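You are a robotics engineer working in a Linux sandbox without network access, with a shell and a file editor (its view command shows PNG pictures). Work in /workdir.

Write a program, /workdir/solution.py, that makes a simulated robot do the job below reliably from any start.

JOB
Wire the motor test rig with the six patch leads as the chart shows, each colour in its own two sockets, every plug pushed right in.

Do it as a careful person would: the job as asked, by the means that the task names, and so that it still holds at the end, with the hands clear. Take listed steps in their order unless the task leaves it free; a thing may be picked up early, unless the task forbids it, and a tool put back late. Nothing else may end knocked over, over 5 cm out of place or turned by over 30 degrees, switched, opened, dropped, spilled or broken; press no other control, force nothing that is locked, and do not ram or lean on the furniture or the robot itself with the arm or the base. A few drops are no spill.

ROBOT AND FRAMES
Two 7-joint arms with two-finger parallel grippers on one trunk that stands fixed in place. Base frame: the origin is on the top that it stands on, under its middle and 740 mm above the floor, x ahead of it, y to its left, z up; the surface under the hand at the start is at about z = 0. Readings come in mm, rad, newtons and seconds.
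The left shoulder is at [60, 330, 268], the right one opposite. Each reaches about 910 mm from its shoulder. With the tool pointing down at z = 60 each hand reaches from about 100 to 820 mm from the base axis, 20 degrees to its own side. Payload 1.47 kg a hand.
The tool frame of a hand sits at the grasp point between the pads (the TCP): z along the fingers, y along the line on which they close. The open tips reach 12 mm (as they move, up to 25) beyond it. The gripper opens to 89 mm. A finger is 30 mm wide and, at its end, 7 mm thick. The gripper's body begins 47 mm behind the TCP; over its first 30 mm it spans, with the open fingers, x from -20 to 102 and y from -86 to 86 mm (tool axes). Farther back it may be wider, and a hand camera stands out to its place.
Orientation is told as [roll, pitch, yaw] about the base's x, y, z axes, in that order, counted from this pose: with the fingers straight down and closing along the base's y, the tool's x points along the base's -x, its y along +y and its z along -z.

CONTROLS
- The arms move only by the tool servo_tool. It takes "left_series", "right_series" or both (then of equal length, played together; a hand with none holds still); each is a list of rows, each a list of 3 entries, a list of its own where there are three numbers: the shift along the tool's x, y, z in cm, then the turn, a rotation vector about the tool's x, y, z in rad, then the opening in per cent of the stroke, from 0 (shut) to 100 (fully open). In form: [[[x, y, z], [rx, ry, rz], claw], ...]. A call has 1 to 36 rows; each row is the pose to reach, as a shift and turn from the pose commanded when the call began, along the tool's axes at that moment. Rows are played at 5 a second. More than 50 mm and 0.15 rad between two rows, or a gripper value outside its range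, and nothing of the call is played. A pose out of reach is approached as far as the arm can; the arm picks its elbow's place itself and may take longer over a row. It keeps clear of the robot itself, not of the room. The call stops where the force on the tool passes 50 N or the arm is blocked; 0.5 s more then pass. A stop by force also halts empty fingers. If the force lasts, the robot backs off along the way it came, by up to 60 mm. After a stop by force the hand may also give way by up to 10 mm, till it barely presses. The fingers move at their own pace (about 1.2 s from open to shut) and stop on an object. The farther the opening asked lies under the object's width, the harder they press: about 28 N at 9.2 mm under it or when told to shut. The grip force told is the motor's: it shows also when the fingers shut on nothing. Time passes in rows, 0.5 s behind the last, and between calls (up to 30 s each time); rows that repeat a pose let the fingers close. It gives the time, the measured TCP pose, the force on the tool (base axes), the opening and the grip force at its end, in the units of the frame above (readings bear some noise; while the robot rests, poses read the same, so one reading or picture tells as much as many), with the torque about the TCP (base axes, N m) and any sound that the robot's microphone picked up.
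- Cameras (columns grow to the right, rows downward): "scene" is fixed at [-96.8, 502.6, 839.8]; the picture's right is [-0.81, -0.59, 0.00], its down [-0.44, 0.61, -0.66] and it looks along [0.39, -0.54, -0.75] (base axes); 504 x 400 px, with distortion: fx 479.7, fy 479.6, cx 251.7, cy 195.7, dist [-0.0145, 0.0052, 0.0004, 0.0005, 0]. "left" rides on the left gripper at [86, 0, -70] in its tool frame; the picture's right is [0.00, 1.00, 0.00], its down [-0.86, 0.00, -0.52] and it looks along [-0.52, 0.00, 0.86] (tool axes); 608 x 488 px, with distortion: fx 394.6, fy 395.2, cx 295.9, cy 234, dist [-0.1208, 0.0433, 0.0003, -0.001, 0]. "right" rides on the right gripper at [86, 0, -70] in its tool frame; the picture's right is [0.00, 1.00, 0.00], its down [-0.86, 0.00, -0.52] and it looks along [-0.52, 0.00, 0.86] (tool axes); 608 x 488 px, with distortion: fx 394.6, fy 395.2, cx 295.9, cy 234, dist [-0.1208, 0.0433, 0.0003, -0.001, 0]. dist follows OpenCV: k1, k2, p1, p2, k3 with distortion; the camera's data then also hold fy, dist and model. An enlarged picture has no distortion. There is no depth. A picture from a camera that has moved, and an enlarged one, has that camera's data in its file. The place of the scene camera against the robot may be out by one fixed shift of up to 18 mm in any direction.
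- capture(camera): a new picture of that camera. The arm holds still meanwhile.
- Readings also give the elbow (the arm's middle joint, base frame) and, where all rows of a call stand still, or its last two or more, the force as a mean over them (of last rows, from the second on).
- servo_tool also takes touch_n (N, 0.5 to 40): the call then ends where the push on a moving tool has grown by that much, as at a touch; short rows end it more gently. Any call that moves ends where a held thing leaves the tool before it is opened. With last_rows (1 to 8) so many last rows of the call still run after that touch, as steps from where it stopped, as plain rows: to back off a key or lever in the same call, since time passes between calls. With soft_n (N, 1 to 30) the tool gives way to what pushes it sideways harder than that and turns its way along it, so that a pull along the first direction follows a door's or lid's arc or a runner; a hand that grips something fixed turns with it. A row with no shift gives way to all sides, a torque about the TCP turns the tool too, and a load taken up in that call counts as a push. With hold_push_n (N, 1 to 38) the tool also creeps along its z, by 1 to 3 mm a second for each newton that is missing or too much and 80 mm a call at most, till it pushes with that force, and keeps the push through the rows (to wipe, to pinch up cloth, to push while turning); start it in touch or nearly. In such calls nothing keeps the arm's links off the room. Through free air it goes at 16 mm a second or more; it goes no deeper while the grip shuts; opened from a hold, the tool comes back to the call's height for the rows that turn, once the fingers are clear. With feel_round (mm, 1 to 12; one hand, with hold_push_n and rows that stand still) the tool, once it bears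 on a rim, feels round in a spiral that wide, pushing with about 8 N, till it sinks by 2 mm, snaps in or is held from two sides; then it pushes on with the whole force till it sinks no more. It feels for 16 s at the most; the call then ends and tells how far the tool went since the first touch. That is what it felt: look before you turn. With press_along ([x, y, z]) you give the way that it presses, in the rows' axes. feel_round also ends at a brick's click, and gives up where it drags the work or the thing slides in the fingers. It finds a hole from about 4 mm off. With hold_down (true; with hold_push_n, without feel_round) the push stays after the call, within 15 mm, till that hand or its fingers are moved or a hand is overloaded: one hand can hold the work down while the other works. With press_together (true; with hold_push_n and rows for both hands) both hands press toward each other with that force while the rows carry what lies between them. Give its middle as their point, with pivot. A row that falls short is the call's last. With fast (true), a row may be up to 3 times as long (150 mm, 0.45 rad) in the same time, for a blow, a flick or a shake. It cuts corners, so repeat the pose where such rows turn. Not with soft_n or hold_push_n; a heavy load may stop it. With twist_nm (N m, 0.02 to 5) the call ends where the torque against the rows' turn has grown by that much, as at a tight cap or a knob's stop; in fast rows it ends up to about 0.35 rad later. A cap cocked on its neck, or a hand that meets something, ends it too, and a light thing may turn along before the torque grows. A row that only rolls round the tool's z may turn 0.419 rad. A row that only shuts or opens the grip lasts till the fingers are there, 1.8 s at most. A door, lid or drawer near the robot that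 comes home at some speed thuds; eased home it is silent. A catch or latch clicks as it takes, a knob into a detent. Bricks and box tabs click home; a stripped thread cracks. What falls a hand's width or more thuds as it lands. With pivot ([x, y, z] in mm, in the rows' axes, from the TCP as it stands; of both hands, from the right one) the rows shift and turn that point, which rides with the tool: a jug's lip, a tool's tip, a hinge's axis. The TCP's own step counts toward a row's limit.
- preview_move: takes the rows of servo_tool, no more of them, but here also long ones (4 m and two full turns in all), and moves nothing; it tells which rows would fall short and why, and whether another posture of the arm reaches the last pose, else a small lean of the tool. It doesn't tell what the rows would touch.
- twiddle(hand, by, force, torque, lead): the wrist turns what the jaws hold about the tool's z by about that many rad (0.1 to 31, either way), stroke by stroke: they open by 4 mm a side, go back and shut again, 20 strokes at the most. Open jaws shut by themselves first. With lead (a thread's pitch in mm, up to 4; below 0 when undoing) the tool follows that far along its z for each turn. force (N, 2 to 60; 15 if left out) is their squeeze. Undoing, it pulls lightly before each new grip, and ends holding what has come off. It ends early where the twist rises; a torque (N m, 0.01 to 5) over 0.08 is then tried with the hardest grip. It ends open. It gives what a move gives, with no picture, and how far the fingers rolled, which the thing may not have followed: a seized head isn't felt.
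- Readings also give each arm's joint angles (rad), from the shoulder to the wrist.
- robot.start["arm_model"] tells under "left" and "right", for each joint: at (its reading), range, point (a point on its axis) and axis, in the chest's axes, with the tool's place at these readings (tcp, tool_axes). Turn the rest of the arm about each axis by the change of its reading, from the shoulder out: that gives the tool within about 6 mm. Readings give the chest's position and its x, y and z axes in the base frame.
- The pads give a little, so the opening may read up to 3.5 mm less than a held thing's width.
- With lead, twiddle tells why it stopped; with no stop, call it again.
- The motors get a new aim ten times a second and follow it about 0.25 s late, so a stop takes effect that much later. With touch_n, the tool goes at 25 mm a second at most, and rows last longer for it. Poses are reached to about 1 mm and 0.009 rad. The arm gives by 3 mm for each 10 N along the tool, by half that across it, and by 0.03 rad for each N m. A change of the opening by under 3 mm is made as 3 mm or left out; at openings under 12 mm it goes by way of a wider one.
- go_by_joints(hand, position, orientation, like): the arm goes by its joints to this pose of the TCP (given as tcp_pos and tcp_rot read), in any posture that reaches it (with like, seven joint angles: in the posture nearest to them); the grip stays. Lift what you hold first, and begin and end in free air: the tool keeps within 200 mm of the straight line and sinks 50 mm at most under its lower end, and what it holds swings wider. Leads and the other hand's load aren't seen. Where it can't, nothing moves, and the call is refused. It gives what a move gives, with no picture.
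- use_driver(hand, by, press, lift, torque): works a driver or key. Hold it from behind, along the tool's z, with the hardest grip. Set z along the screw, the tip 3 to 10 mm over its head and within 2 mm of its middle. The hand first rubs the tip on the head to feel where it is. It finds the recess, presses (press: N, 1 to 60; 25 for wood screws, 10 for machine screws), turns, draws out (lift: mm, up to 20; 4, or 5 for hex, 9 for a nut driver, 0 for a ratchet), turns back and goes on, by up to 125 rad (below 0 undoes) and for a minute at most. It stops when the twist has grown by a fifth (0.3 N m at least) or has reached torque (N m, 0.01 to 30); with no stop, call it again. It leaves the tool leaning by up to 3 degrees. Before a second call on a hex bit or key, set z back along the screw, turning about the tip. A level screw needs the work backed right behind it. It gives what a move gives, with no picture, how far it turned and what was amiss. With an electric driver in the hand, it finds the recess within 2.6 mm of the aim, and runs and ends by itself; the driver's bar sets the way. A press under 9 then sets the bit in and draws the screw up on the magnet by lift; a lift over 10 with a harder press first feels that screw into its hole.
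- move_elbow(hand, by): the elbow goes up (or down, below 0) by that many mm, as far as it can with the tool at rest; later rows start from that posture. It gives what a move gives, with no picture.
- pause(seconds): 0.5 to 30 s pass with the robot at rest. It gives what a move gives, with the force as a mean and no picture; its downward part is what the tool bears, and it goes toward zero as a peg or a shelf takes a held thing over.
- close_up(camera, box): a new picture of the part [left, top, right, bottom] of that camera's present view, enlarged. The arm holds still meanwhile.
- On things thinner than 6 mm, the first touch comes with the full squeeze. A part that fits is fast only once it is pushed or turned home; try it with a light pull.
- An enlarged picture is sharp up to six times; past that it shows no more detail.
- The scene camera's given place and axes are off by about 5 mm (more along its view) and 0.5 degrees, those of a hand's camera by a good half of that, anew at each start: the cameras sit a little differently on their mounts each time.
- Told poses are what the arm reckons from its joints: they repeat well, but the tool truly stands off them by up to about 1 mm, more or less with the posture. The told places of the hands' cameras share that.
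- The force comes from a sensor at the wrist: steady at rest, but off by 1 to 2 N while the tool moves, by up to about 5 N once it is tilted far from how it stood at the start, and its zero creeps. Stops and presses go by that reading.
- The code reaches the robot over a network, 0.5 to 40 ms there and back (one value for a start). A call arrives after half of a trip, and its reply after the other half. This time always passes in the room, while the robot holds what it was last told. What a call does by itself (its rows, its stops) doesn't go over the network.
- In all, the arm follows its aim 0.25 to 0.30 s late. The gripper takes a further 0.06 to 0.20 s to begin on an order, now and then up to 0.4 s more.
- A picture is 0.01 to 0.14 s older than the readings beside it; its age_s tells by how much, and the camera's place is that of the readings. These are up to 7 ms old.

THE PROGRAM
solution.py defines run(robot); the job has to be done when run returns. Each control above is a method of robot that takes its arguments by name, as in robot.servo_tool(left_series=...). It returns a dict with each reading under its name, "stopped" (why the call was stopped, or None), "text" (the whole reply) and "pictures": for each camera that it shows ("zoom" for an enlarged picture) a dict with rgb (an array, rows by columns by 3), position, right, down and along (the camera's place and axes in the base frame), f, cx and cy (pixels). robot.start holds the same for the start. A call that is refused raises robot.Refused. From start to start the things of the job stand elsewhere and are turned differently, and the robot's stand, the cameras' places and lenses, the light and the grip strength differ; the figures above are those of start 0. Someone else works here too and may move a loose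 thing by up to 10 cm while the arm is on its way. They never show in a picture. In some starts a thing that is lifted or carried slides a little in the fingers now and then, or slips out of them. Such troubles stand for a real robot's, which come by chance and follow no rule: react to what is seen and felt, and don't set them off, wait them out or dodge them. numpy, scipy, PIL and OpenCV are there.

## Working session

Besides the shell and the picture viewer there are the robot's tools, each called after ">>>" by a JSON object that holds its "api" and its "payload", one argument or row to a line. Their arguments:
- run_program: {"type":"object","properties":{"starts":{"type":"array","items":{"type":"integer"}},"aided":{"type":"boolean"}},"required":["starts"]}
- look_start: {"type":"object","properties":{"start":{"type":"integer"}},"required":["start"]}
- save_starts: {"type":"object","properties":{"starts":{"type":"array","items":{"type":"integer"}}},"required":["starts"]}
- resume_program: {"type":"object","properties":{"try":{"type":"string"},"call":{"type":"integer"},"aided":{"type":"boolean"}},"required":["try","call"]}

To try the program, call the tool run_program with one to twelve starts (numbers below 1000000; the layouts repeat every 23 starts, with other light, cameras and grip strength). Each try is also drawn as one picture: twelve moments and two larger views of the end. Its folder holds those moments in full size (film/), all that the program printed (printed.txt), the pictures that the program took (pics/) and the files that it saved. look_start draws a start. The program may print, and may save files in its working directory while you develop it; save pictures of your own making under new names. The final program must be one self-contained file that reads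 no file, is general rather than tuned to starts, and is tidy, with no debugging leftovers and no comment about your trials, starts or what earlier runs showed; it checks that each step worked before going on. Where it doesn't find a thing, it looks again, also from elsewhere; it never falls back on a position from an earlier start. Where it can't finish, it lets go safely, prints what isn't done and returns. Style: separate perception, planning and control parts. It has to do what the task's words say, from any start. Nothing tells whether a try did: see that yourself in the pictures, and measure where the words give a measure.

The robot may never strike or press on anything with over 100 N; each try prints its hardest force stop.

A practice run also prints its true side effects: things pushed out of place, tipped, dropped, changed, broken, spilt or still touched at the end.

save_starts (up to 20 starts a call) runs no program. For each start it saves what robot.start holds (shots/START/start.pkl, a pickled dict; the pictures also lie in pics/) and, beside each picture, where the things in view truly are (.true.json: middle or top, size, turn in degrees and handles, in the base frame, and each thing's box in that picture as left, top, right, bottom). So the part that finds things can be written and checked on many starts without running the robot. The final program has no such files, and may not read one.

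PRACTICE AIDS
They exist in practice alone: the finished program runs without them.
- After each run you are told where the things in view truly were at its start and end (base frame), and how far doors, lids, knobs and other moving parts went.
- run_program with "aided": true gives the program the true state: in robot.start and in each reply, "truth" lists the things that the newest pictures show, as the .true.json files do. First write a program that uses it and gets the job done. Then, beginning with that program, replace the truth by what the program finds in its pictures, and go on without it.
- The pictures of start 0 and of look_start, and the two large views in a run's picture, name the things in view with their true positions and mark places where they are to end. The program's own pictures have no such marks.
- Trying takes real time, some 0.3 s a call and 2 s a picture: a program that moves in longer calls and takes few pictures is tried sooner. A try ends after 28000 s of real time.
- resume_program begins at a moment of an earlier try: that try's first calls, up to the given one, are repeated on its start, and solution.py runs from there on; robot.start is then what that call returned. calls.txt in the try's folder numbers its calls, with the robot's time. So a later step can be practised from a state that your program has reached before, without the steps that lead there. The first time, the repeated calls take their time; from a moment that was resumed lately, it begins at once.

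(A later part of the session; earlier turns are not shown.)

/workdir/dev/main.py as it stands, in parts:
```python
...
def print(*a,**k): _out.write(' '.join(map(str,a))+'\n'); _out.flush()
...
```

```bash
cd /workdir; sed -n 1,480p src/o_job.py
```

```text
# ======================================================================
# The job
# ======================================================================

STANDING_SCORE = 0.45
PATIENCE = 6000.0  # seconds
TROUBLES = (Setback, ValueError, LookupError)  # the last two come of a picture or a plan that makes no sense
MOST_STEPS, MOST_TRIES, MOST_AIRS, MOST_PRESSES, MOST_CHECKS = 400, 14, 14, 5, 3
HANGING_LOOKS = ((0.0, 80), (0.7, 60), (-0.5, 80), (0.3, 45), (-0.2, 70))  # how far aside, and the least depth
PREFERRED_ORDER = ("red", "blue", "green", "yellow", "black", "white")


class Seat:
    """A plug in a socket, and what is known of it."""

    def __init__(self, plug):
        self.plug = plug
        self.home = self.stuck = False
        self.presses = 0
        self.checks_left = MOST_CHECKS  # none once it has been found home since a lead was last moved


class Lift:
    """A way to take a lead by or near a plug, and to hold it up at the corner `top` of the carry's line."""

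    def __init__(self, carry, top, plug, hold, opening, on_cable=False):
        self.carry, self.top, self.cost = carry, top, carry.cost
        self.plug, self.hold, self.opening, self.on_cable = plug, hold, opening, on_cable


class Job:
    """Knows what is in the sockets and in the hands, and chooses each next step by that."""

    def __init__(self, cell, wiring):
        self.cell, self.wiring = cell, wiring
        self.arms, self.work, self.lookout = cell.arms, Handwork(cell), Lookout(cell)
        self.seats = {}
        self.errand, self.airs = None, 0  # the lead in the hands, and how many steps have been taken with it
        self.tries = dict.fromkeys(COLOURS, 0)
        self.tried_grasps = {colour: [] for colour in COLOURS}  # (plug, pose) since a plug of that colour last went in
        self.faults = {name: [] for name in SOCKETS}  # the boot headings with which a plug didn't go home
        self.undoing = []  # the sockets whose plugs are to come out and be laid down

    @property
    def plugs(self):
        return {name: seat.plug for name, seat in self.seats.items()}

    def colour_of(self, name):
        return next(colour for colour, names in self.wiring.items() if name in names)

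    def partner_of(self, name):
        return next(other for other in self.wiring[self.colour_of(name)] if other != name)

    def loose_colours(self):
        return [colour for colour, names in self.wiring.items() if not set(names) & set(self.seats)]

    # ---- picking a lead up

    def next_colour(self, fresh):
        """Of the leads that are still loose: one that lies on the rig, else one that lies uppermost."""
        lookout = self.lookout

        def rank(colour):
            return (4 * sum(lower == colour and upper in fresh for upper, lower in lookout.crossings)
                    + 3 * (2 - sum(plug.score > SURE_SCORE for plug in lookout.plugs[colour]))
                    - 12 * within(BOARD, self.cell.rig.to_local(lookout.hints[colour])).any()
                    - 3 * sum(len(self.faults[name]) for name in self.wiring[colour])
                    + 1.5 * self.tries[colour] + 0.5 * PREFERRED_ORDER.index(colour))

        likeliest = lookout.hints[min(fresh, key=rank)]
        group = [c for c in fresh if cKDTree(likeliest).query(lookout.hints[c])[0].min() < 230]
        lookout.search({c: [] for c in group}, 125.0)
        if not any(plug.score > SURE_SCORE for c in group for plug in lookout.plugs[c]):
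            lookout.search({c: [] for c in group}, np.inf)
        return min(group, key=rank)

    def best_hand(self, place, plan):
        """The cheaper of the carries that `plan` makes for each hand; the second hand is asked only if need be."""
        best = None
        for penalty, hand in zip((0.0, 0.5), self.cell.hands_for(place)):
            if best is None or best.cost > GOOD_COST - 1:
                if carry := plan(self.cell.room_for(hand), hand):
                    carry.cost += penalty
                    best = cheapest([best, carry])
        return best

    def with_failures(self, plug, poses, costs):
        """The costs of grasps at a plug, raised for those like one that has been tried, even if that has shifted it."""
        tip = FINGER_END * UP[None]
        for before, pose in self.tried_grasps[self.errand.colour]:
            if np.linalg.norm(before.origin - plug.origin) < 50:
                spin = plug.frame @ before.frame.T
                pose = moved_poses(pose, spin, plug.origin - spin @ before.origin)
                apart = np.linalg.norm(carried(poses, tip)[:, 0] - carried(pose, tip), axis=1)
                aligned = frames_of(poses)[:, :, 1] @ frames_of(pose)[:, 1]
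                costs = costs + 3.0 * np.exp(-(apart / 9) ** 2) * aligned ** 4
        return costs

    def lift_by_plug(self, plug, clutter, far_end):
        rolled, roll = rolled_down(plug)
        poses, costs = plug_grasps(self.cell.room, rolled, clutter, self.errand.others + self.lookout.others(plug))
        debug("grasps", costs[:3], round(np.degrees(roll)))
        if len(poses) == 0:
            return None
        costs = self.with_failures(plug, poses, costs) + 4.0 * roll ** 2
        carry = self.best_hand(plug.origin,
                               lambda room, hand: plan_lift(room, hand, self.errand, rolled, poses, costs, far_end))
        return carry and Lift(carry, -4, plug, Hold.of_plug(rolled.seen_from(carry.route[0])), OPENING)

    def lift_by_pinch(self, plug, clutter, far_end):
        room, others, options = self.cell.room, self.errand.others + self.lookout.others(plug), []
        for place, way, width, cost in pinch_places(clutter, self.errand.colour, plug):
            poses, costs = pinches(room, clutter, plug, others, place, way, width)
            if len(poses):
                options.append((place, width, poses, self.with_failures(plug, poses, costs) + cost))
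        for place, width, poses, costs in sorted(options, key=lambda option: option[3].min())[:7]:
            if carry := self.best_hand(place, lambda room, hand: plan_pinch(room, hand, place, poses, costs, far_end)):
                on_cable = width == 2 * CABLE_RADIUS
                anchor = place + 20 * unit(place - plug.origin) if on_cable else plug.boot_end + 15 * plug.boot
                widths = PLUG_WIDTHS if width > BODY_RADIUS else CABLE_WIDTHS
                hold = Hold(*in_tool(carry.route[:1], np.array([place, anchor]))[0], widths)
                return Lift(carry, -1, plug, hold, pinch_opening(width), on_cable)
        return None

    def begin(self, colour):
        self.tries[colour] += 1
        self.airs = 0
        for seat in self.seats.values():
            seat.checks_left = MOST_CHECKS
        self.errand = Errand(self.cell.rig, colour, self.wiring[colour], self.plugs, self.faults)

    def grasp(self, lift):
        colour, hand, pose = self.errand.colour, lift.carry.hand, lift.carry.route[0]
        debug("lift", colour, hand, "plug" if lift.hold.plug else "cable" if lift.on_cable else "pinch", round(lift.cost, 1), pose)
        self.tried_grasps[colour].append((lift.plug, pose))
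        self.work.come_above(lift.carry, lift.opening, 40.0)
        drift = np.zeros(3) if lift.on_cable else self.work.drift(hand, colour, lift.plug)
        self.work.take(hand, shifted(pose, drift), lift.hold)
        self.lookout.forget(colour)

    def awkwardness(self, plug):
        return plug_grasps(self.cell.room, rolled_down(plug)[0], None, [])[1].min(initial=5.0)

    def pick_up(self, colour):
        """Takes a loose lead by a plug, or else by its cable, and holds it up."""
        self.begin(colour)
        seen, measured, best = self.lookout.plugs[colour], [], None
        for rough in sorted(seen, key=self.awkwardness):
            try:
                plug, clutter = self.lookout.measure(colour, rough)
            except Setback:
                continue
            if plug.score > 0.3:
                measured.append((plug, clutter, next((p for p in seen if p is not rough), None)))
            if plug.score > SURE_SCORE - 0.05:
                best = cheapest([best, self.lift_by_plug(*measured[-1])])
            if best and best.cost < GOOD_COST - 1:
                break
        if best is None or best.cost > GOOD_COST:
            best = cheapest([best] + [self.lift_by_pinch(*sight) for sight in measured])
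        if best is None:
            raise Setback(f"no way to take the {colour} lead")
        self.grasp(best)
        self.work.carry({best.carry.hand: best.carry.part(0, best.top)})

    def pull_out(self, name):
        """Takes a plug out of its socket again; if its partner is in none, the whole lead is held up by it."""
        colour, seat, partner = self.colour_of(name), self.seats[name], self.plugs.get(self.partner_of(name))
        self.begin(colour)
        if partner is None:
            self.lookout.hints[colour] = seat.plug.origin[None]
            self.lookout.search({colour: [seat.plug]}, 150.0)
        plug, clutter = self.lookout.measure_standing(colour, self.cell.rig.sockets[name])
        if plug.score < STANDING_SCORE:
            self.press_home(name)
            raise Setback(f"the {colour} plug in {name} can't be made out")
        if partner:
            self.errand.serve_both(name)
        lift = self.lift_by_plug(plug, clutter, None if partner else next(iter(self.lookout.plugs[colour]), None))
        if lift is None:
            raise Setback(f"no way to take the {colour} plug out again")
        self.seats[name] = Seat(seat.plug)
        self.grasp(lift)
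        del self.seats[name]
        if name in self.undoing:
            self.airs = MOST_AIRS
        self.work.carry({lift.carry.hand: lift.carry.part(0, 1 if partner else lift.top)})

    # ---- with a lead in the hands

    def carry_on(self, hand, corners):
        """Takes a hand with its lead along some corners, with the other arm out of the way if that is free."""
        if other_hand(hand) not in self.work.holds:
            self.cell.park(other_hand(hand))
        carry = cheapest(carries_on(self.cell.room, hand, self.arms.poses[hand], Line(corners)))
        if carry:
            self.work.carry({hand: carry.route[1:]})
        return carry is not None

    def hold_up(self, hand):
        """Brings a hand upright to where it holds a lead up: along a line, or else in another posture."""
        work, room, top = self.work, self.cell.room, top_place(hand)
        place = work.place(hand)
        if np.linalg.norm(place - top) < 20 and np.linalg.norm(lean_and_twist(self.arms.poses[hand])[0]) < 0.05:
            return
        work.mind_lead(place, 60.0)
        if not self.carry_on(hand, [(place, 0, 1, 0), (aloft(place), 0.3, 0.5, 0), (top, 1, 0, 0)]):
            room.lead = None
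            poses = pose_with(work.holds[hand].point, top, UPRIGHT[::3, 3:])
            joints = room.kinematics[hand].postures(poses, room.joints[hand])[0]
            self.cell.go_to_best(hand, joints, posture_costs(room, hand, joints) + 0.2 * joints[:, 6] ** 2)
            self.arms.wait(1.5)

    def lay_down(self, hand, colour):
        """Lays the lead that hangs from a hand on a rack."""
        place = self.work.place(hand)
        racks = [self.cell.rig.to_base([[35 + x, y, RACK_Z], [35 - x, y, RACK_Z]])
                 for y in (RACK_Y, -RACK_Y) for x in (60, -60)]
        try:
            self.work.mind_lead(place, 60.0)
            any(self.carry_on(hand, lay_corners(place, *ends)) for ends in racks[::int(side_of(hand))])
        finally:
            self.lookout.hints[colour] = self.work.place(hand)[None]
            self.work.withdraw(hand)

    def shed(self, holder, plug, colour, points):
        """Takes off a lead that has been lifted along, and lays it down; tells whether it could be got at.
        If not, the hands are to change over, which turns the leads upside down."""
        hold = self.work.holds[holder]
        hold.sheddings += 1
        plan = hold.sheddings <= 2 and plan_shedding(self.cell.room, holder, self.arms.poses[holder], plug, points)
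        debug("passenger", colour, len(points), (points - plug.middle)[:, 2].min(), (points - plug.middle)[:, 2].max(), bool(plan))
        if not plan:
            hold.misses = max(hold.misses, MOST_MISSES)
            return False
        hold.looks = 0
        self.work.mind_lead(plug.middle + 60 * UP, 30.0)
        self.work.pull_apart(*plan)
        self.lay_down(other_hand(holder), colour)
        return True

    def catch_far_end(self, holder):
        """Holds the lead up with one hand, and takes the plug that hangs below with the other.

        A white passenger is looked for only after trouble, as moving shadows on the chart look much like one."""
        work, colour, hold = self.work, self.errand.colour, self.work.holds[holder]
        aside, least = HANGING_LOOKS[hold.looks]
        hold.looks += 1
        self.hold_up(holder)
        work.mind_lead(carried(self.arms.poses[holder], hold.anchor[None])[0], 75.0)
        suspects = [c for c in self.loose_colours() if c != colour and (c != "white" or self.airs > 3)]
        plug, cable, passenger = self.lookout.measure_hanging(colour, holder, hold.anchor, least, aside, suspects)
        if passenger and self.shed(holder, plug, *passenger):
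            return
        if plug.score < 0.42:
            raise Setback(f"no plug is to be seen on the hanging {colour} lead")
        plan = plan_catch(self.cell.room, holder, self.arms.poses[holder], self.errand, plug, cable)
        if plan is None:
            hold.looks += 1
            raise Setback(f"no way to take the hanging {colour} plug")
        offer, catch = plan
        debug("catch", round(catch.cost, 1), catch.route[0], "slant", round(np.degrees(np.arccos(np.clip(catch.held.pin[2], -1, 1)))), catch.held.boot)
        work.carry({holder: offer.route[1:]})
        work.mind_lead(offer.line.points[-1] + HANG * UP, 30.0)
        work.catch(catch, colour)
        hold.looks = 0

    def bring_in(self):
        """With both hands on a lead: brings it to the rig and sets one plug in, or else leaves it to one hand."""
        work, holds = self.work, self.work.holds
        weaker, surer = sorted(holds, key=lambda hand: -holds[hand].misses if holds[hand].plug else -np.inf)
        helds = {hand: hold.plug for hand, hold in holds.items()}
        fit = holds[weaker].plug and holds[weaker].misses < MOST_MISSES and not holds[surer].misses
        plan = fit and plan_descent(self.cell.room, self.arms.poses, helds, self.errand, surer)
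        cost, descent = plan or (np.inf, None)
        if cost < GOOD_COST + 1.5 + 1.0 * self.airs:
            work.carry({hand: carry.part(0, STEPS[-1]) for hand, carry in descent.items()})
            self.set_in(surer, helds[surer], descent[surer].route[-1][5])
            return
        plug = helds[surer].carried_to(self.arms.poses[surer])
        if release := plan_release(self.cell.room, weaker, self.arms.poses[weaker], work.place(weaker), plug):
            work.carry({weaker: release.route[1:]})
        work.let_go(weaker)

    def set_in(self, hand, held, yaw):
        name, socket = self.errand.names[hand], self.errand.sockets[hand]
        boot = heading(frames_of(np.r_[0, 0, 0, upright_angles(held.pin, yaw)]) @ held.boot)
        try:
            self.work.set_in(hand, held, socket, yaw)
        except Setback:
            if self.work.holds[hand].misses == MOST_MISSES:
                self.note_fault(name, boot)
            raise
        self.seats[name] = Seat(seated_plug(socket, boot))
        self.tried_grasps[self.errand.colour].clear()
        debug("IN", self.errand.colour, name)

    def set_second_in(self, hand):
        """Shows the plug to the other hand, whose plug is in its socket, and sets it in."""
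        hold, partner = self.work.holds[hand], self.plugs[self.partner_of(self.errand.names[hand])]
        self.cell.park(other_hand(hand))
        finish = plan_finish(self.cell.room, hand, self.arms.poses[hand], hold.plug, self.errand, partner)
        if finish is None or hold.misses >= MOST_MISSES:
            self.put_down()
            return
        self.work.carry({hand: finish.part(0, 2)})
        held, angles = self.work.inspect(hand, self.errand.colour), finish.route[-1][3:]
        self.work.carry({hand: pose_with(held.tip, self.errand.sockets[hand] + 30 * UP, angles)[None]})
        self.set_in(hand, held, angles[2])

    def put_down(self):
        """Gives up on the lead in the hands. It is laid on a rack, or beside its socket if one plug is in."""
        *others, hand = self.work.holds
        for other in others:
            self.work.let_go(other)
        colour = self.errand.colour
        partner = next((self.plugs[name] for name in self.wiring[colour] if name in self.seats), None)
        if partner is None:
            self.lay_down(hand, colour)
            return
        self.lookout.hints[colour] = self.work.place(hand)[None]
        nearer = 25 * level(heading(partner.origin - self.work.place(hand)))
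        self.arms.move(hand, shifted(self.arms.poses[hand], nearer), 10.0, touch_n=8.0)
        self.work.withdraw(hand)

    def go_on_in_the_air(self):
        hand, hold = next(iter(self.work.holds.items()))
        partner = self.partner_of(self.errand.names[hand])
        self.airs += 1
        if self.airs > MOST_AIRS or hold.looks >= len(HANGING_LOOKS) or hold.misses >= 2 * MOST_MISSES:
            self.put_down()
        elif len(self.work.holds) == 2:
            self.bring_in()
        elif partner not in self.seats:
            self.catch_far_end(hand)
        elif self.seats[partner].presses == 0:
            self.press_home(partner)
        else:
            self.set_second_in(hand)

    # ---- with the plugs in their sockets

    def note_fault(self, name, boot):
        """A plug didn't go home, as when a cable lies under it. It is to be tried at another heading; every second time
        before its partner, with the cable held up; and every fourth time before the leads that run close by."""
        self.faults[name].append(boot)
        if len(self.faults[name]) % 2 == 0:
            self.undoing = [name]
        if len(self.faults[name]) % 4 == 0:
            self.undoing.append(self.partner_of(name))
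            for names in self.wiring.values():
                if set(names) <= set(self.seats):
                    course = cable_course(*(self.plugs[other] for other in names))
                    if np.linalg.norm(course - self.cell.rig.sockets[name], axis=1).min() < 45:
                        self.undoing += names

    def give_up_on(self, name):
        seat = self.seats[name]
        seat.home, seat.stuck = False, True
        self.note_fault(name, heading(seat.plug.boot))
        raise Setback(f"the {self.colour_of(name)} plug is not home in {name}")

    def press_on(self, name):
        """Presses on a plug with a free hand, and tells whether it is then as low as it should be."""
        top = self.cell.rig.sockets[name] + SEATED_TOP * UP
        others = [plug for other, plug in self.plugs.items() if other != name]
        if self.work.holds:
            touch = plan_touch(self.cell.room, other_hand(next(iter(self.work.holds))), top, others)
        else:
            touch = self.best_hand(top, lambda room, hand: plan_touch(room, hand, top, others))
        if touch is None or (self.work.holds and touch.cost > GOOD_COST):
            raise Setback(f"no way to press the plug in {name}")
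        proud = self.work.press(touch)
        if proud < NO_PLUG:
            del self.seats[name]
            self.lookout.hints[self.colour_of(name)] = top[None]
            raise Setback(f"there is no plug in {name}")
        return proud < HOME_SLACK

    def press_home(self, name):
        seat = self.seats[name]
        seat.presses += 1
        seat.stuck |= seat.presses > MOST_PRESSES
        if not self.press_on(name):
            self.give_up_on(name)
        seat.home, seat.stuck = True, False
        seat.checks_left = MOST_CHECKS if self.work.holds else 0
        debug("SEATED", name, sum(seat.home for seat in self.seats.values()))

    def check(self, name):
        """Presses a plug once more, as a cable may have tugged at it since. If it seems proud, a cable may just lie
        across its top: a look tells."""
        seat = self.seats[name]
        seat.checks_left -= 1
        if not self.press_on(name):
            plug, _ = self.lookout.measure_standing(self.colour_of(name), self.cell.rig.sockets[name])
            if plug.score > STANDING_SCORE and plug.origin[2] - PANEL_Z - BODY_FOOT > 1.3:
                self.give_up_on(name)
        seat.checks_left = 0

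    # ---- step by step

    def step(self):
        """Does the next thing; tells whether there was any left to do."""
        self.cell.room.lead = None
        hopeful = [colour for colour in self.wiring if self.tries[colour] < MOST_TRIES]
        seats = {name: seat for name, seat in self.seats.items() if self.colour_of(name) in hopeful}
        self.undoing = [name for name in self.undoing if name in seats]
        if self.work.holds:
            self.go_on_in_the_air()
        elif self.undoing:
            self.pull_out(self.undoing[0])
        elif lone := [name for name in seats if self.partner_of(name) not in seats]:
            self.pull_out(lone[0])
        elif unpressed := [name for name, seat in self.seats.items() if not seat.home and not seat.stuck]:
            self.press_home(unpressed[0])
        elif stuck := [name for name, seat in seats.items() if seat.stuck]:
            self.pull_out(stuck[0])
        elif fresh := [colour for colour in self.loose_colours() if colour in hopeful]:
            self.pick_up(self.next_colour(fresh))
        elif unchecked := [name for name, seat in self.seats.items() if seat.home and seat.checks_left]:
            self.check(min(unchecked, key=lambda name: self.cell.rig.sockets[name][1]))
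        else:
            return False
        return True

    def recover(self):
        """After a setback: notes what the hands have lost, slackens the cable, and lifts the empty hands clear."""
        for hand in self.work.slipped():
            self.lookout.hints[self.errand.colour] = self.work.place(hand)[None]
            del self.work.holds[hand]
        with contextlib.suppress(Setback):
            self.work.slacken()
        for hand in set(HANDS) - self.cell.parked - set(self.work.holds):
            with contextlib.suppress(Setback):
                self.work.withdraw(hand)

    def wire(self):
        for _ in range(MOST_STEPS):
            try:
                if self.arms.clock > PATIENCE or not self.step():
                    return
            except TROUBLES as trouble:
                debug("trouble", traceback.format_exc()[-600:] if not isinstance(trouble, Setback) else "")
                print("Setback:", trouble)
                self.recover()

    def finish(self):
        """Lets go of what is still held, takes both hands away, and says what isn't done."""
        with contextlib.suppress(*TROUBLES):
            if self.work.holds:
                self.put_down()
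        self.cell.room.lead = None
        self.cell.park_both()
        undone = [f"{colour} in {name}" for colour, names in self.wiring.items() for name in names
                  if name not in self.seats or not self.seats[name].home]
        print("Not plugged in: " + ", ".join(undone) if undone else "All six leads are plugged in as the chart shows.")


def set_up(robot):
    """Finds the rig, calibrates the arms by it and reads the chart; None if that doesn't work in a few goes."""
    arms = Arms(robot)
    for _ in range(3):
        try:
            cell = Cell(arms)
            cell.calibrate()
            return Job(cell, cell.read_wiring())
        except TROUBLES as trouble:
            print("Setback:", trouble)
    return None


def run(robot):
    job = set_up(robot)
    if job is None:
        print("Nothing is plugged in: the rig or its chart can't be made out.")
        return
    job.wire()
    job.finish()
```

```bash
cd /workdir; cat src/n_handwork.py; ls runs/040_start152/pics | grep png | sed -n 20,140p | tr '\n' ' '
```

```text
# ======================================================================
# Control: taking, setting in and pressing home
# ======================================================================

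SEATED_TOP = BODY_FOOT - BODY_TOP
PLUG_WIDTHS, CABLE_WIDTHS = (10.0, 13.6), (0.9, 7.5)
HOME_SLACK, NO_PLUG = 0.8, -2.5  # how far above a seated top the pressing fingers may stop
MOST_MISSES = 3
TAUT_FORCE = 9.0
STEEPEST_PITCH = np.radians(63.0)
LODGING_FORCES = (7.0, 9.0, 11.0, 12.0, 12.0)  # enough for the pin's spring to hold against the cable
PRESS_FORCES = (7.0, 12.0, 16.0, 19.0, 21.0, 23.0, 25.0, 27.0, 29.0, 30.0, 30.0, 30.0)


class Hold:
    """What a hand has of a lead, in the tool's axes: the point held, about where the cable falls from, and the plug."""

    def __init__(self, point, anchor, widths, plug=None):
        self.point, self.anchor, self.widths, self.plug = point, anchor, widths, plug
        self.misses = self.looks = self.sheddings = 0

    @classmethod
    def of_plug(cls, plug):
        return cls(plug.origin, plug.boot_end + 15 * plug.boot, PLUG_WIDTHS, plug)


class Handwork:
    def __init__(self, cell):
        self.cell, self.arms = cell, cell.arms
        self.holds = {}

    def place(self, hand):
        """Where the point is that a hand holds."""
        return carried(self.arms.poses[hand], self.holds[hand].point[None])[0]

    def slipped(self):
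        """The hands that have lost what they held."""
        return [hand for hand, hold in self.holds.items() if self.arms.openings[hand] < hold.widths[0]]

    def strained(self):
        """The hands that are pulled hard by what they hold."""
        return [hand for hand in self.holds if np.linalg.norm(self.arms.forces[hand]) > TAUT_FORCE]

    def slacken(self):
        """Gives way to a taut cable. The hold that does so isn't to be relied on any more."""
        for hand in self.strained()[:1]:
            self.holds[hand].misses += MOST_MISSES
            self.arms.move(hand, shifted(self.arms.poses[hand], 18 * unit(self.arms.forces[hand])), 10.0)

    def mind_lead(self, top, radius):
        """Keeps the other arm clear of a lead that hangs from a point."""
        self.cell.room.lead = (top, top - (HANG + 15) * UP, radius)

    def lower(self, hand, goal, touch, step=1.5):
        """Goes slowly toward a pose until it is there or touches; returns how far above it the hand stopped."""
        self.arms.move(hand, goal, step, touch_n=touch)
        return self.arms.poses[hand][2] - goal[2]

    def come_to_entry(self, carry, opening):
        if not self.cell.go(carry.hand, carry.entry):
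            raise Setback(f"the {carry.hand} arm has no way to the plug")
        if abs(self.arms.claws[carry.hand] * STROKE / 100 - opening) > 0.5:
            self.arms.set_opening(carry.hand, opening)

    def come_above(self, carry, opening, height):
        if other_hand(carry.hand) not in self.holds:
            self.cell.park(other_hand(carry.hand))
        self.come_to_entry(carry, opening)
        self.arms.reach_through(carry.hand, [raised(carry.route[0], height)], 20.0)

    def drift(self, hand, colour, plug):
        """Looks from above the grasp whether the plug is still there, and returns how far off it seems."""
        if not in_picture(self.arms.poses[hand][None], plug.middle[None]).all():
            return np.zeros(3)
        view = self.arms.enlarged(hand, plug.middle, 30.0)
        fitter = PlugFitter([view], colour_maps([view], colour, plug.middle), plug.middle)
        seen = fitter.refine(plug.origin, plug.frame, near_pose(plug, 1.5, 0.01))
        debug("drift", seen.middle - plug.middle, plug=seen, views=[view], rig=self.cell.rig)
        if fitter.colour_share(seen.origin[None], seen.frame[None])[0] < 0.3:
            raise Setback(f"the {colour} plug is no longer where it was")
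        return (seen.middle - plug.middle) * (seen.score > 0.5)

    def shut(self, hand, hold):
        """Shuts the fingers, and checks that what they hold is of the right width."""
        self.arms.set_opening(hand, 0.0)
        debug("shut", self.arms.openings[hand])
        if not hold.widths[0] < self.arms.openings[hand] < hold.widths[1]:
            raise Setback(f"the fingers shut to {self.arms.openings[hand]:.1f} mm")
        self.holds[hand] = hold

    def take(self, hand, pose, hold):
        allowed = 4.0 if hold.plug else 6.0
        if (self.lower(hand, raised(pose, 5.0), 8.0, 5.0) > 3
                or self.lower(hand, raised(pose, -0.6), 3.5, 1.0) > allowed):
            raise Setback(f"something stops the fingers {self.arms.poses[hand][2] - pose[2]:.0f} mm too high")
        self.shut(hand, hold)

    def catch(self, catch, colour):
        """Takes a plug that hangs in the air, after a closer look on the way in."""
        hand, grasp, views = catch.hand, catch.route[0], []
        plug = catch.held.carried_to(grasp)
        self.come_to_entry(catch, AIR_OPENING)
        try:
            for distance in (ENTRY_RISE, 50.0):
                self.arms.reach_through(hand, [drawn_back(grasp, distance)], 20.0)
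                views.append(self.arms.enlarged(hand, plug.middle, 40.0))
            fitter = PlugFitter(views, colour_maps(views, colour, plug.middle), plug.middle)
            origins = plug.origin + grid(*[np.arange(-8, 9, 2)] * 2) @ views[-1].axes[:, :2].T
            frames = np.tile(plug.frame, (len(origins), 1, 1))
            seen = fitter.best_of(origins, frames, 1.5, 3, near_pose(plug, 2.0, 0.04))
            debug("nearer", (seen.middle - plug.middle) @ frames_of(grasp), round(np.degrees(np.linalg.norm(turn_between(plug.frame, seen.frame)))), plug=seen, views=views, rig=self.cell.rig)
            if seen.score < 0.35:
                raise Setback(f"the {colour} plug doesn't hang where it should")
            spin = seen.frame @ plug.frame.T
            grasp = moved_poses(grasp, spin, seen.origin - spin @ plug.origin)
            self.arms.reach_through(hand, [drawn_back(grasp, 40.0), grasp, grasp], 10.0)
            self.shut(hand, Hold.of_plug(seen.seen_from(self.arms.poses[hand])))
        except Setback:
            self.arms.set_opening(hand, AIR_OPENING)
            self.arms.move(hand, drawn_back(grasp, ENTRY_RISE), 20.0)
            raise

    def has_room(self, hand, poses):
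        return arm_can_follow(cleared_for(self.cell.room, hand), hand, [self.arms.poses[hand], *poses])

    def carry(self, ways):
        """Takes one hand or both through some poses, as long as they keep hold and the cable stays slack."""
        for first in range(0, max(map(len, ways.values())), 7):
            for hand, poses in ways.items():
                if not self.has_room(hand, poses[first:first + 7]):
                    raise Setback(f"the {hand} arm has no room to go on")
            self.arms.reach_together({hand: poses[first:first + 7] for hand, poses in ways.items()}, 25.0)
            if self.slipped():
                raise Setback("the lead slipped out of the fingers")
            if self.strained():
                raise Setback("the cable has come taut")

    def pull_apart(self, taking, parting):
        """Shuts a wide open hand on a lead that hangs from the one in the other hand, and draws the two apart."""
        hand = taking.hand
        self.come_to_entry(taking, STROKE)
        self.arms.reach_through(hand, taking.route[:1], 20.0)
        self.arms.set_opening(hand, 0.0)
        debug("shed", self.arms.openings[hand], taking.route[0], round(taking.cost, 1), round(parting.cost, 1))
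        self.holds[hand] = Hold(np.zeros(3), np.zeros(3), (-np.inf, np.inf))
        for carry in (taking, parting):
            for first in range(1, len(carry.route), 3):
                with contextlib.suppress(Setback):
                    self.arms.reach_together({carry.hand: carry.route[first:first + 3]}, 25.0, touch_n=15.0)
                if self.strained():
                    self.let_go(hand)
                    raise Setback("the two leads don't come apart")

    def let_go(self, hand):
        """Drops one end of a lead that the other hand holds too, and draws back."""
        del self.holds[hand]
        self.arms.set_opening(hand, 50.0)
        self.arms.wait(1.0)
        self.arms.move(hand, drawn_back(self.arms.poses[hand], 70.0), 20.0)

    def inspect(self, hand, colour):
        """How the plug now sits in the fingers: the other hand looks from the side."""
        cell, other, held = self.cell, other_hand(hand), self.holds[hand].plug
        cost, showing = plan_showing(cell.room, hand, self.arms.poses[hand], held) or (np.inf, None)
        if cost > 10.0:
            debug("inspect none", cost)
            return held
        self.carry({hand: showing[None]})
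        pose = self.arms.poses[hand]
        cell.go_to_best(other, *side_look_choices(cell.room, other, held, pose))
        view = self.arms.enlarged(other, held.carried_to(pose).origin + 6 * held.carried_to(pose).pin, 36.0)
        cell.park(other)
        seen = HeldPlugFitter(view, colour, pose).fit(held)
        debug("inspect", round(cost, 1), (seen.tip - held.tip) @ np.c_[np.cross([0, 1, 0], held.pin), held.pin], plug=seen.carried_to(pose), views=[view], rig=self.cell.rig, dump=(colour, held, pose, seen))
        return seen if seen.score > 0.35 else held

    def set_in(self, hand, held, socket, yaw):
        """Lowers the pin into the socket as far as it goes easily and the fingers allow, and lets go."""
        roll, pitch, _ = upright_angles(held.pin, yaw)
        mouth = pose_with(held.tip, socket, [roll, min(pitch, STEEPEST_PITCH), yaw])
        if pitch > STEEPEST_PITCH + 0.2 or not self.has_room(hand, [raised(mouth, 12.0), mouth]):
            self.holds[hand].misses += MOST_MISSES
            raise Setback("the plug has turned too far in the fingers")
        goal = raised(mouth, -min(14.5, carried(mouth, HAND_POINTS)[:, 2].min() - PANEL_Z - 0.3))

        def depth():
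            return mouth[2] - self.arms.poses[hand][2]

        self.arms.reach_through(hand, [raised(mouth, 12.0), raised(mouth, 3.0)])
        unloaded = self.arms.forces[hand]
        self.lower(hand, goal, 6.0)
        debug("depth", round(depth(), 1), "of", round(mouth[2] - goal[2], 1))
        if depth() < 4.0:
            self.arms.follow(hand, [self.arms.poses[hand]] * 3, hold_push_n=10.0, feel_round=4.0,
                             press_along=(-UP @ frames_of(mouth)).tolist())
            debug("feel", round(depth(), 1), (self.arms.poses[hand] - mouth)[:2], self.arms.forces[hand] - unloaded)
        self.bear_down(hand, (5.0, 7.0, 8.0, 8.0), unloaded, mouth[2] - 7.0)
        if depth() > 6.0:
            self.bear_down(hand, LODGING_FORCES, unloaded, goal[2] + 0.7)
        self.ease_off(hand, unloaded)
        debug("stood", round(depth(), 1))
        if depth() < 6.0 or self.arms.openings[hand] < PLUG_WIDTHS[0]:
            self.holds[hand].misses += 1
            self.arms.move(hand, raised(mouth, 28.0), 10.0)
            raise Setback("the pin didn't go into the socket")
        del self.holds[hand]
        self.arms.set_opening(hand, OPENING + 2)
        self.lift_off(hand, (10.0, 35.0, ENTRY_RISE))

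    def lift_off(self, hand, heights):
        """Raises an empty hand; it need not keep exactly to its way."""
        with contextlib.suppress(Setback):
            self.arms.reach_through(hand, [raised(self.arms.poses[hand], height) for height in heights])

    def bear_down(self, hand, forces, unloaded, floor):
        """Pushes down with each force in turn until the hand is below a height, and returns the height reached."""
        for force in forces:
            if self.arms.poses[hand][2] <= floor or self.arms.push(hand, force, unloaded)["stopped"]:
                break
        return self.arms.poses[hand][2]

    def ease_off(self, hand, unloaded):
        for _ in range(4):
            if np.linalg.norm(self.arms.forces[hand] - unloaded) > 2.5:
                self.arms.push(hand, 0.0, unloaded)

    def press(self, touch):
        """Pushes on the top of the plug in a socket with the shut fingers, and returns how far it then stands proud."""
        hand, top = touch.hand, touch.route[0]
        self.come_above(touch, 0.0, 17.0)
        unloaded = self.arms.forces[hand]
        self.lower(hand, raised(top, -4.0), 4.0)
        proud = self.bear_down(hand, PRESS_FORCES, unloaded, top[2] + HOME_SLACK) - top[2]
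        self.ease_off(hand, unloaded)
        if proud < HOME_SLACK:
            proud = self.bear_down(hand, (10.0, 16.0), unloaded, top[2] + NO_PLUG) - top[2]
            self.ease_off(hand, unloaded)
        debug("press", round(proud, 1))
        self.lift_off(hand, (15.0, ENTRY_RISE))
        return proud

    def withdraw(self, hand):
        """Sets down whatever the hand holds, and lifts it clear with the fingers too wide to keep hold of it."""
        def height():
            return self.cell.room.furniture_distance(carried(self.arms.poses[hand], HAND_POINTS)).min()

        self.holds.pop(hand, None)
        if self.arms.claws[hand] == 0 and self.arms.openings[hand] > 1.0:
            self.arms.move(hand, raised(self.arms.poses[hand], -max(height() - 8, 0)), 5.0, touch_n=5.0)
        if height() < ENTRY_RISE - 20:
            self.arms.set_opening(hand, OPENING + 2)
            tips = carried(self.arms.poses[hand], HAND_POINTS[HAND_POINTS[:, 2] > 15])
            above = raised(self.arms.poses[hand], max((self.cell.rig.height(tips, 25.0) + 3 - tips[:, 2]).max(), 3))
            self.arms.move(hand, above, 10.0)
            self.arms.set_opening(hand, 44.0)
            self.arms.move(hand, raised(above, ENTRY_RISE - height()), 20.0)
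        self.arms.set_opening(hand, OPENING)
080_zoom.png 082_zoom.png 083_zoom.png 084_zoom.png 086_zoom.png 088_zoom.png 089_zoom.png 091_zoom.png 092_zoom.png 093_zoom.png 095_zoom.png 096_zoom.png 097_zoom.png 1011_zoom.png 101_zoom.png 102_zoom.png 1049_zoom.png 104_zoom.png 1052_zoom.png 1055_zoom.png 1058_zoom.png 1069_zoom.png 108_zoom.png 1112_zoom.png 1115_zoom.png 1118_zoom.png 111_zoom.png 1123_zoom.png 1137_zoom.png 1138_zoom.png 1139_zoom.png 1143_zoom.png 1146_zoom.png 1149_zoom.png 114_zoom.png 1152_zoom.png 1171_zoom.png 1172_zoom.png 1175_zoom.png 1178_zoom.png 1181_zoom.png 1184_zoom.png 1187_zoom.png 1190_zoom.png 1194_zoom.png 1204_zoom.png 1205_zoom.png 1208_zoom.png 120_zoom.png 1211_zoom.png 1214_zoom.png 1217_zoom.png 1220_zoom.png 1224_zoom.png 1240_zoom.png 1243_zoom.png 1246_zoom.png 1249_zoom.png 1256_zoom.png 1258_zoom.png 1274_zoom.png 1277_zoom.png 1280_zoom.png 1283_zoom.png 1289_zoom.png 1292_zoom.png 1307_zoom.png 1310_zoom.png 1313_zoom.png 1316_zoom.png 133_zoom.png 1350_zoom.png 1353_zoom.png 1356_zoom.png 1359_zoom.png 136_zoom.png 1383_zoom.png 1386_zoom.png 1389_zoom.png 1392_zoom.png 139_zoom.png 1400_zoom.png 1402_zoom.png 1417_zoom.png 1420_zoom.png 1423_zoom.png 1426_zoom.png 1433_zoom.png 1435_zoom.png 143_zoom.png 1476_zoom.png 150_zoom.png 1514_zoom.png 1515_zoom.png 1518_zoom.png 1521_zoom.png 1524_zoom.png 152_zoom.png 1530_zoom.png 1541_zoom.png 1544_zoom.png 1548_zoom.png 1551_zoom.png 1559_zoom.png 1561_zoom.png 1615_zoom.png 1651_zoom.png 1652_zoom.png 1655_zoom.png 1658_zoom.png 1661_zoom.png 1664_zoom.png 1668_zoom.png 1672_zoom.png 1676_zoom.png 1687_zoom.png 1690_zoom.png 1693_zoom.png 1696_zoom.png 1704_zoom.png 1706_zoom.png 
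```

```bash
cd /workdir; python3 - <<'E'
import glob,re,os
t={}
for l in open('runs/040_start152/calls.txt'):
    p=l.split(); t[int(p[0])]=float(p[1])
fs=sorted(glob.glob('runs/040_start152/pics/*.png'),key=lambda f:int(os.path.basename(f).split('_')[0]))
print(' '.join(f"{os.path.basename(f).split('_')[0]}:{t.get(int(os.path.basename(f).split('_')[0]),0):.0f}" for f in fs))
E
cat dev/mont.py; ls runs/040_start152/film; cat runs/040_start152/pics/1011_zoom.json
```

```text
000:0 000:0 000:0 005:9 011:18 015:24 020:30 025:40 030:50 034:56 039:63 044:73 049:81 054:88 059:100 067:116 070:132 075:148 079:156 080:162 082:176 083:177 084:177 086:180 088:182 089:183 091:192 092:193 093:195 095:196 096:199 097:200 101:213 102:215 104:219 108:224 111:228 114:232 120:259 133:285 136:287 139:289 143:293 150:305 152:306 206:371 243:451 244:454 246:459 249:461 252:466 256:479 260:486 271:503 274:505 277:507 280:509 288:528 290:531 333:576 372:632 375:634 378:638 381:641 394:662 426:712 429:717 432:721 436:725 450:767 453:771 456:775 459:778 464:781 474:794 477:797 480:799 483:801 491:815 493:818 543:879 579:922 582:924 585:926 590:932 600:946 643:1022 646:1028 649:1035 652:1038 667:1072 670:1074 673:1078 676:1081 679:1084 699:1134 700:1135 703:1138 706:1140 709:1142 713:1150 725:1161 728:1164 731:1170 734:1177 742:1187 744:1191 793:1251 833:1294 836:1298 839:1301 842:1304 854:1326 895:1411 898:1417 901:1419 905:1428 920:1448 923:1452 926:1456 929:1460 932:1463 943:1475 946:1480 949:1486 952:1490 960:1498 962:1500 1011:1564 1049:1604 1052:1607 1055:1610 1058:1620 1069:1634 1112:1706 1115:1710 1118:1713 1123:1725 1137:1760 1138:1762 1139:1762 1143:1770 1146:1773 1149:1776 1152:1784 1171:1835 1172:1837 1175:1840 1178:1843 1181:1846 1184:1850 1187:1868 1190:1872 1194:1877 1204:1898 1205:1899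 1208:1903 1211:1907 1214:1911 1217:1915 1220:1932 1224:1935 1240:1965 1243:1969 1246:1973 1249:1976 1256:1998 1258:2001 1274:2030 1277:2035 1280:2040 1283:2042 1289:2049 1292:2052 1307:2094 1310:2098 1313:2101 1316:2105 1350:2189 1353:2204 1356:2210 1359:2212 1383:2256 1386:2258 1389:2260 1392:2264 1400:2277 1402:2280 1417:2297 1420:2304 1423:2309 1426:2311 1433:2316 1435:2321 1476:2401 1514:2463 1515:2463 1518:2466 1521:2468 1524:2470 1530:2478 1541:2500 1544:2504 1548:2507 1551:2510 1559:2523 1561:2524 1615:2614 1651:2683 1652:2694 1655:2702 1658:2705 1661:2709 1664:2720 1668:2728 1672:2734 1676:2737 1687:2751 1690:2753 1693:2756 1696:2759 1704:2774 1706:2776 1722:2794 1725:2800 1728:2805 1731:2808 1738:2814 1740:2818 1785:2912 1823:2959 1824:2960 1827:2965 1830:2971 1833:2976 1846:2991 1849:2993 1852:2997 1855:3002 1863:3009 1865:3011 1916:3083
import sys,cv2,numpy as np
def mont(files,out,cols,scale=1.0,labels=None):
    ims=[cv2.imread(f) if isinstance(f,str) else f for f in files]
    ims=[cv2.resize(i,None,fx=scale,fy=scale,interpolation=cv2.INTER_AREA if scale<1 else cv2.INTER_CUBIC) for i in ims]
    h=max(i.shape[0] for i in ims);w=max(i.shape[1] for i in ims)
    rows=(len(ims)+cols-1)//cols
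    M=np.zeros((rows*h,cols*w,3),np.uint8)
    for k,i in enumerate(ims):
        r,c=divmod(k,cols);M[r*h:r*h+i.shape[0],c*w:c*w+i.shape[1]]=i
        if labels: cv2.putText(M,str(labels[k]),(c*w+4,r*h+16),0,0.5,(0,255,255),1)
    cv2.imwrite(out,M)
if __name__=='__main__':
    out,cols,scale=sys.argv[1],int(sys.argv[2]),float(sys.argv[3])
    mont(sys.argv[4:],out,cols,scale,[f.split('/')[-1] for f in sys.argv[4:]])
00_0s.png
01_73s.png
02_133s.png
03_301s.png
04_479s.png
05_823s.png
06_1016s.png
07_1409s.png
08_1747s.png
09_2381s.png
10_2780s.png
11_3121s.png
{"position": [408.5, 84.0, 270.0], "right": [0.9236, -0.2442, 0.2953], "down": [-0.3466, -0.2039, 0.9156], "along": [-0.1633, -0.9481, -0.273], "f": 2328.0, "cx": 240.1, "cy": 686.9, "age_s": 0.103}
```

```bash
cd /workdir; P=runs/040_start152/pics; python3 dev/mont.py view/a.png 6 0.42 $(for n in 333 372 375 378 381 394 426 429 432 436 543 579 582 585 590 600 643 646 649 652 793 833 836 839 842 854 895 898 901 905 1011 1049 1052 1055 1058 1069; do echo $P/${n}_zoom.png; done)
```

```text
(no output)
```

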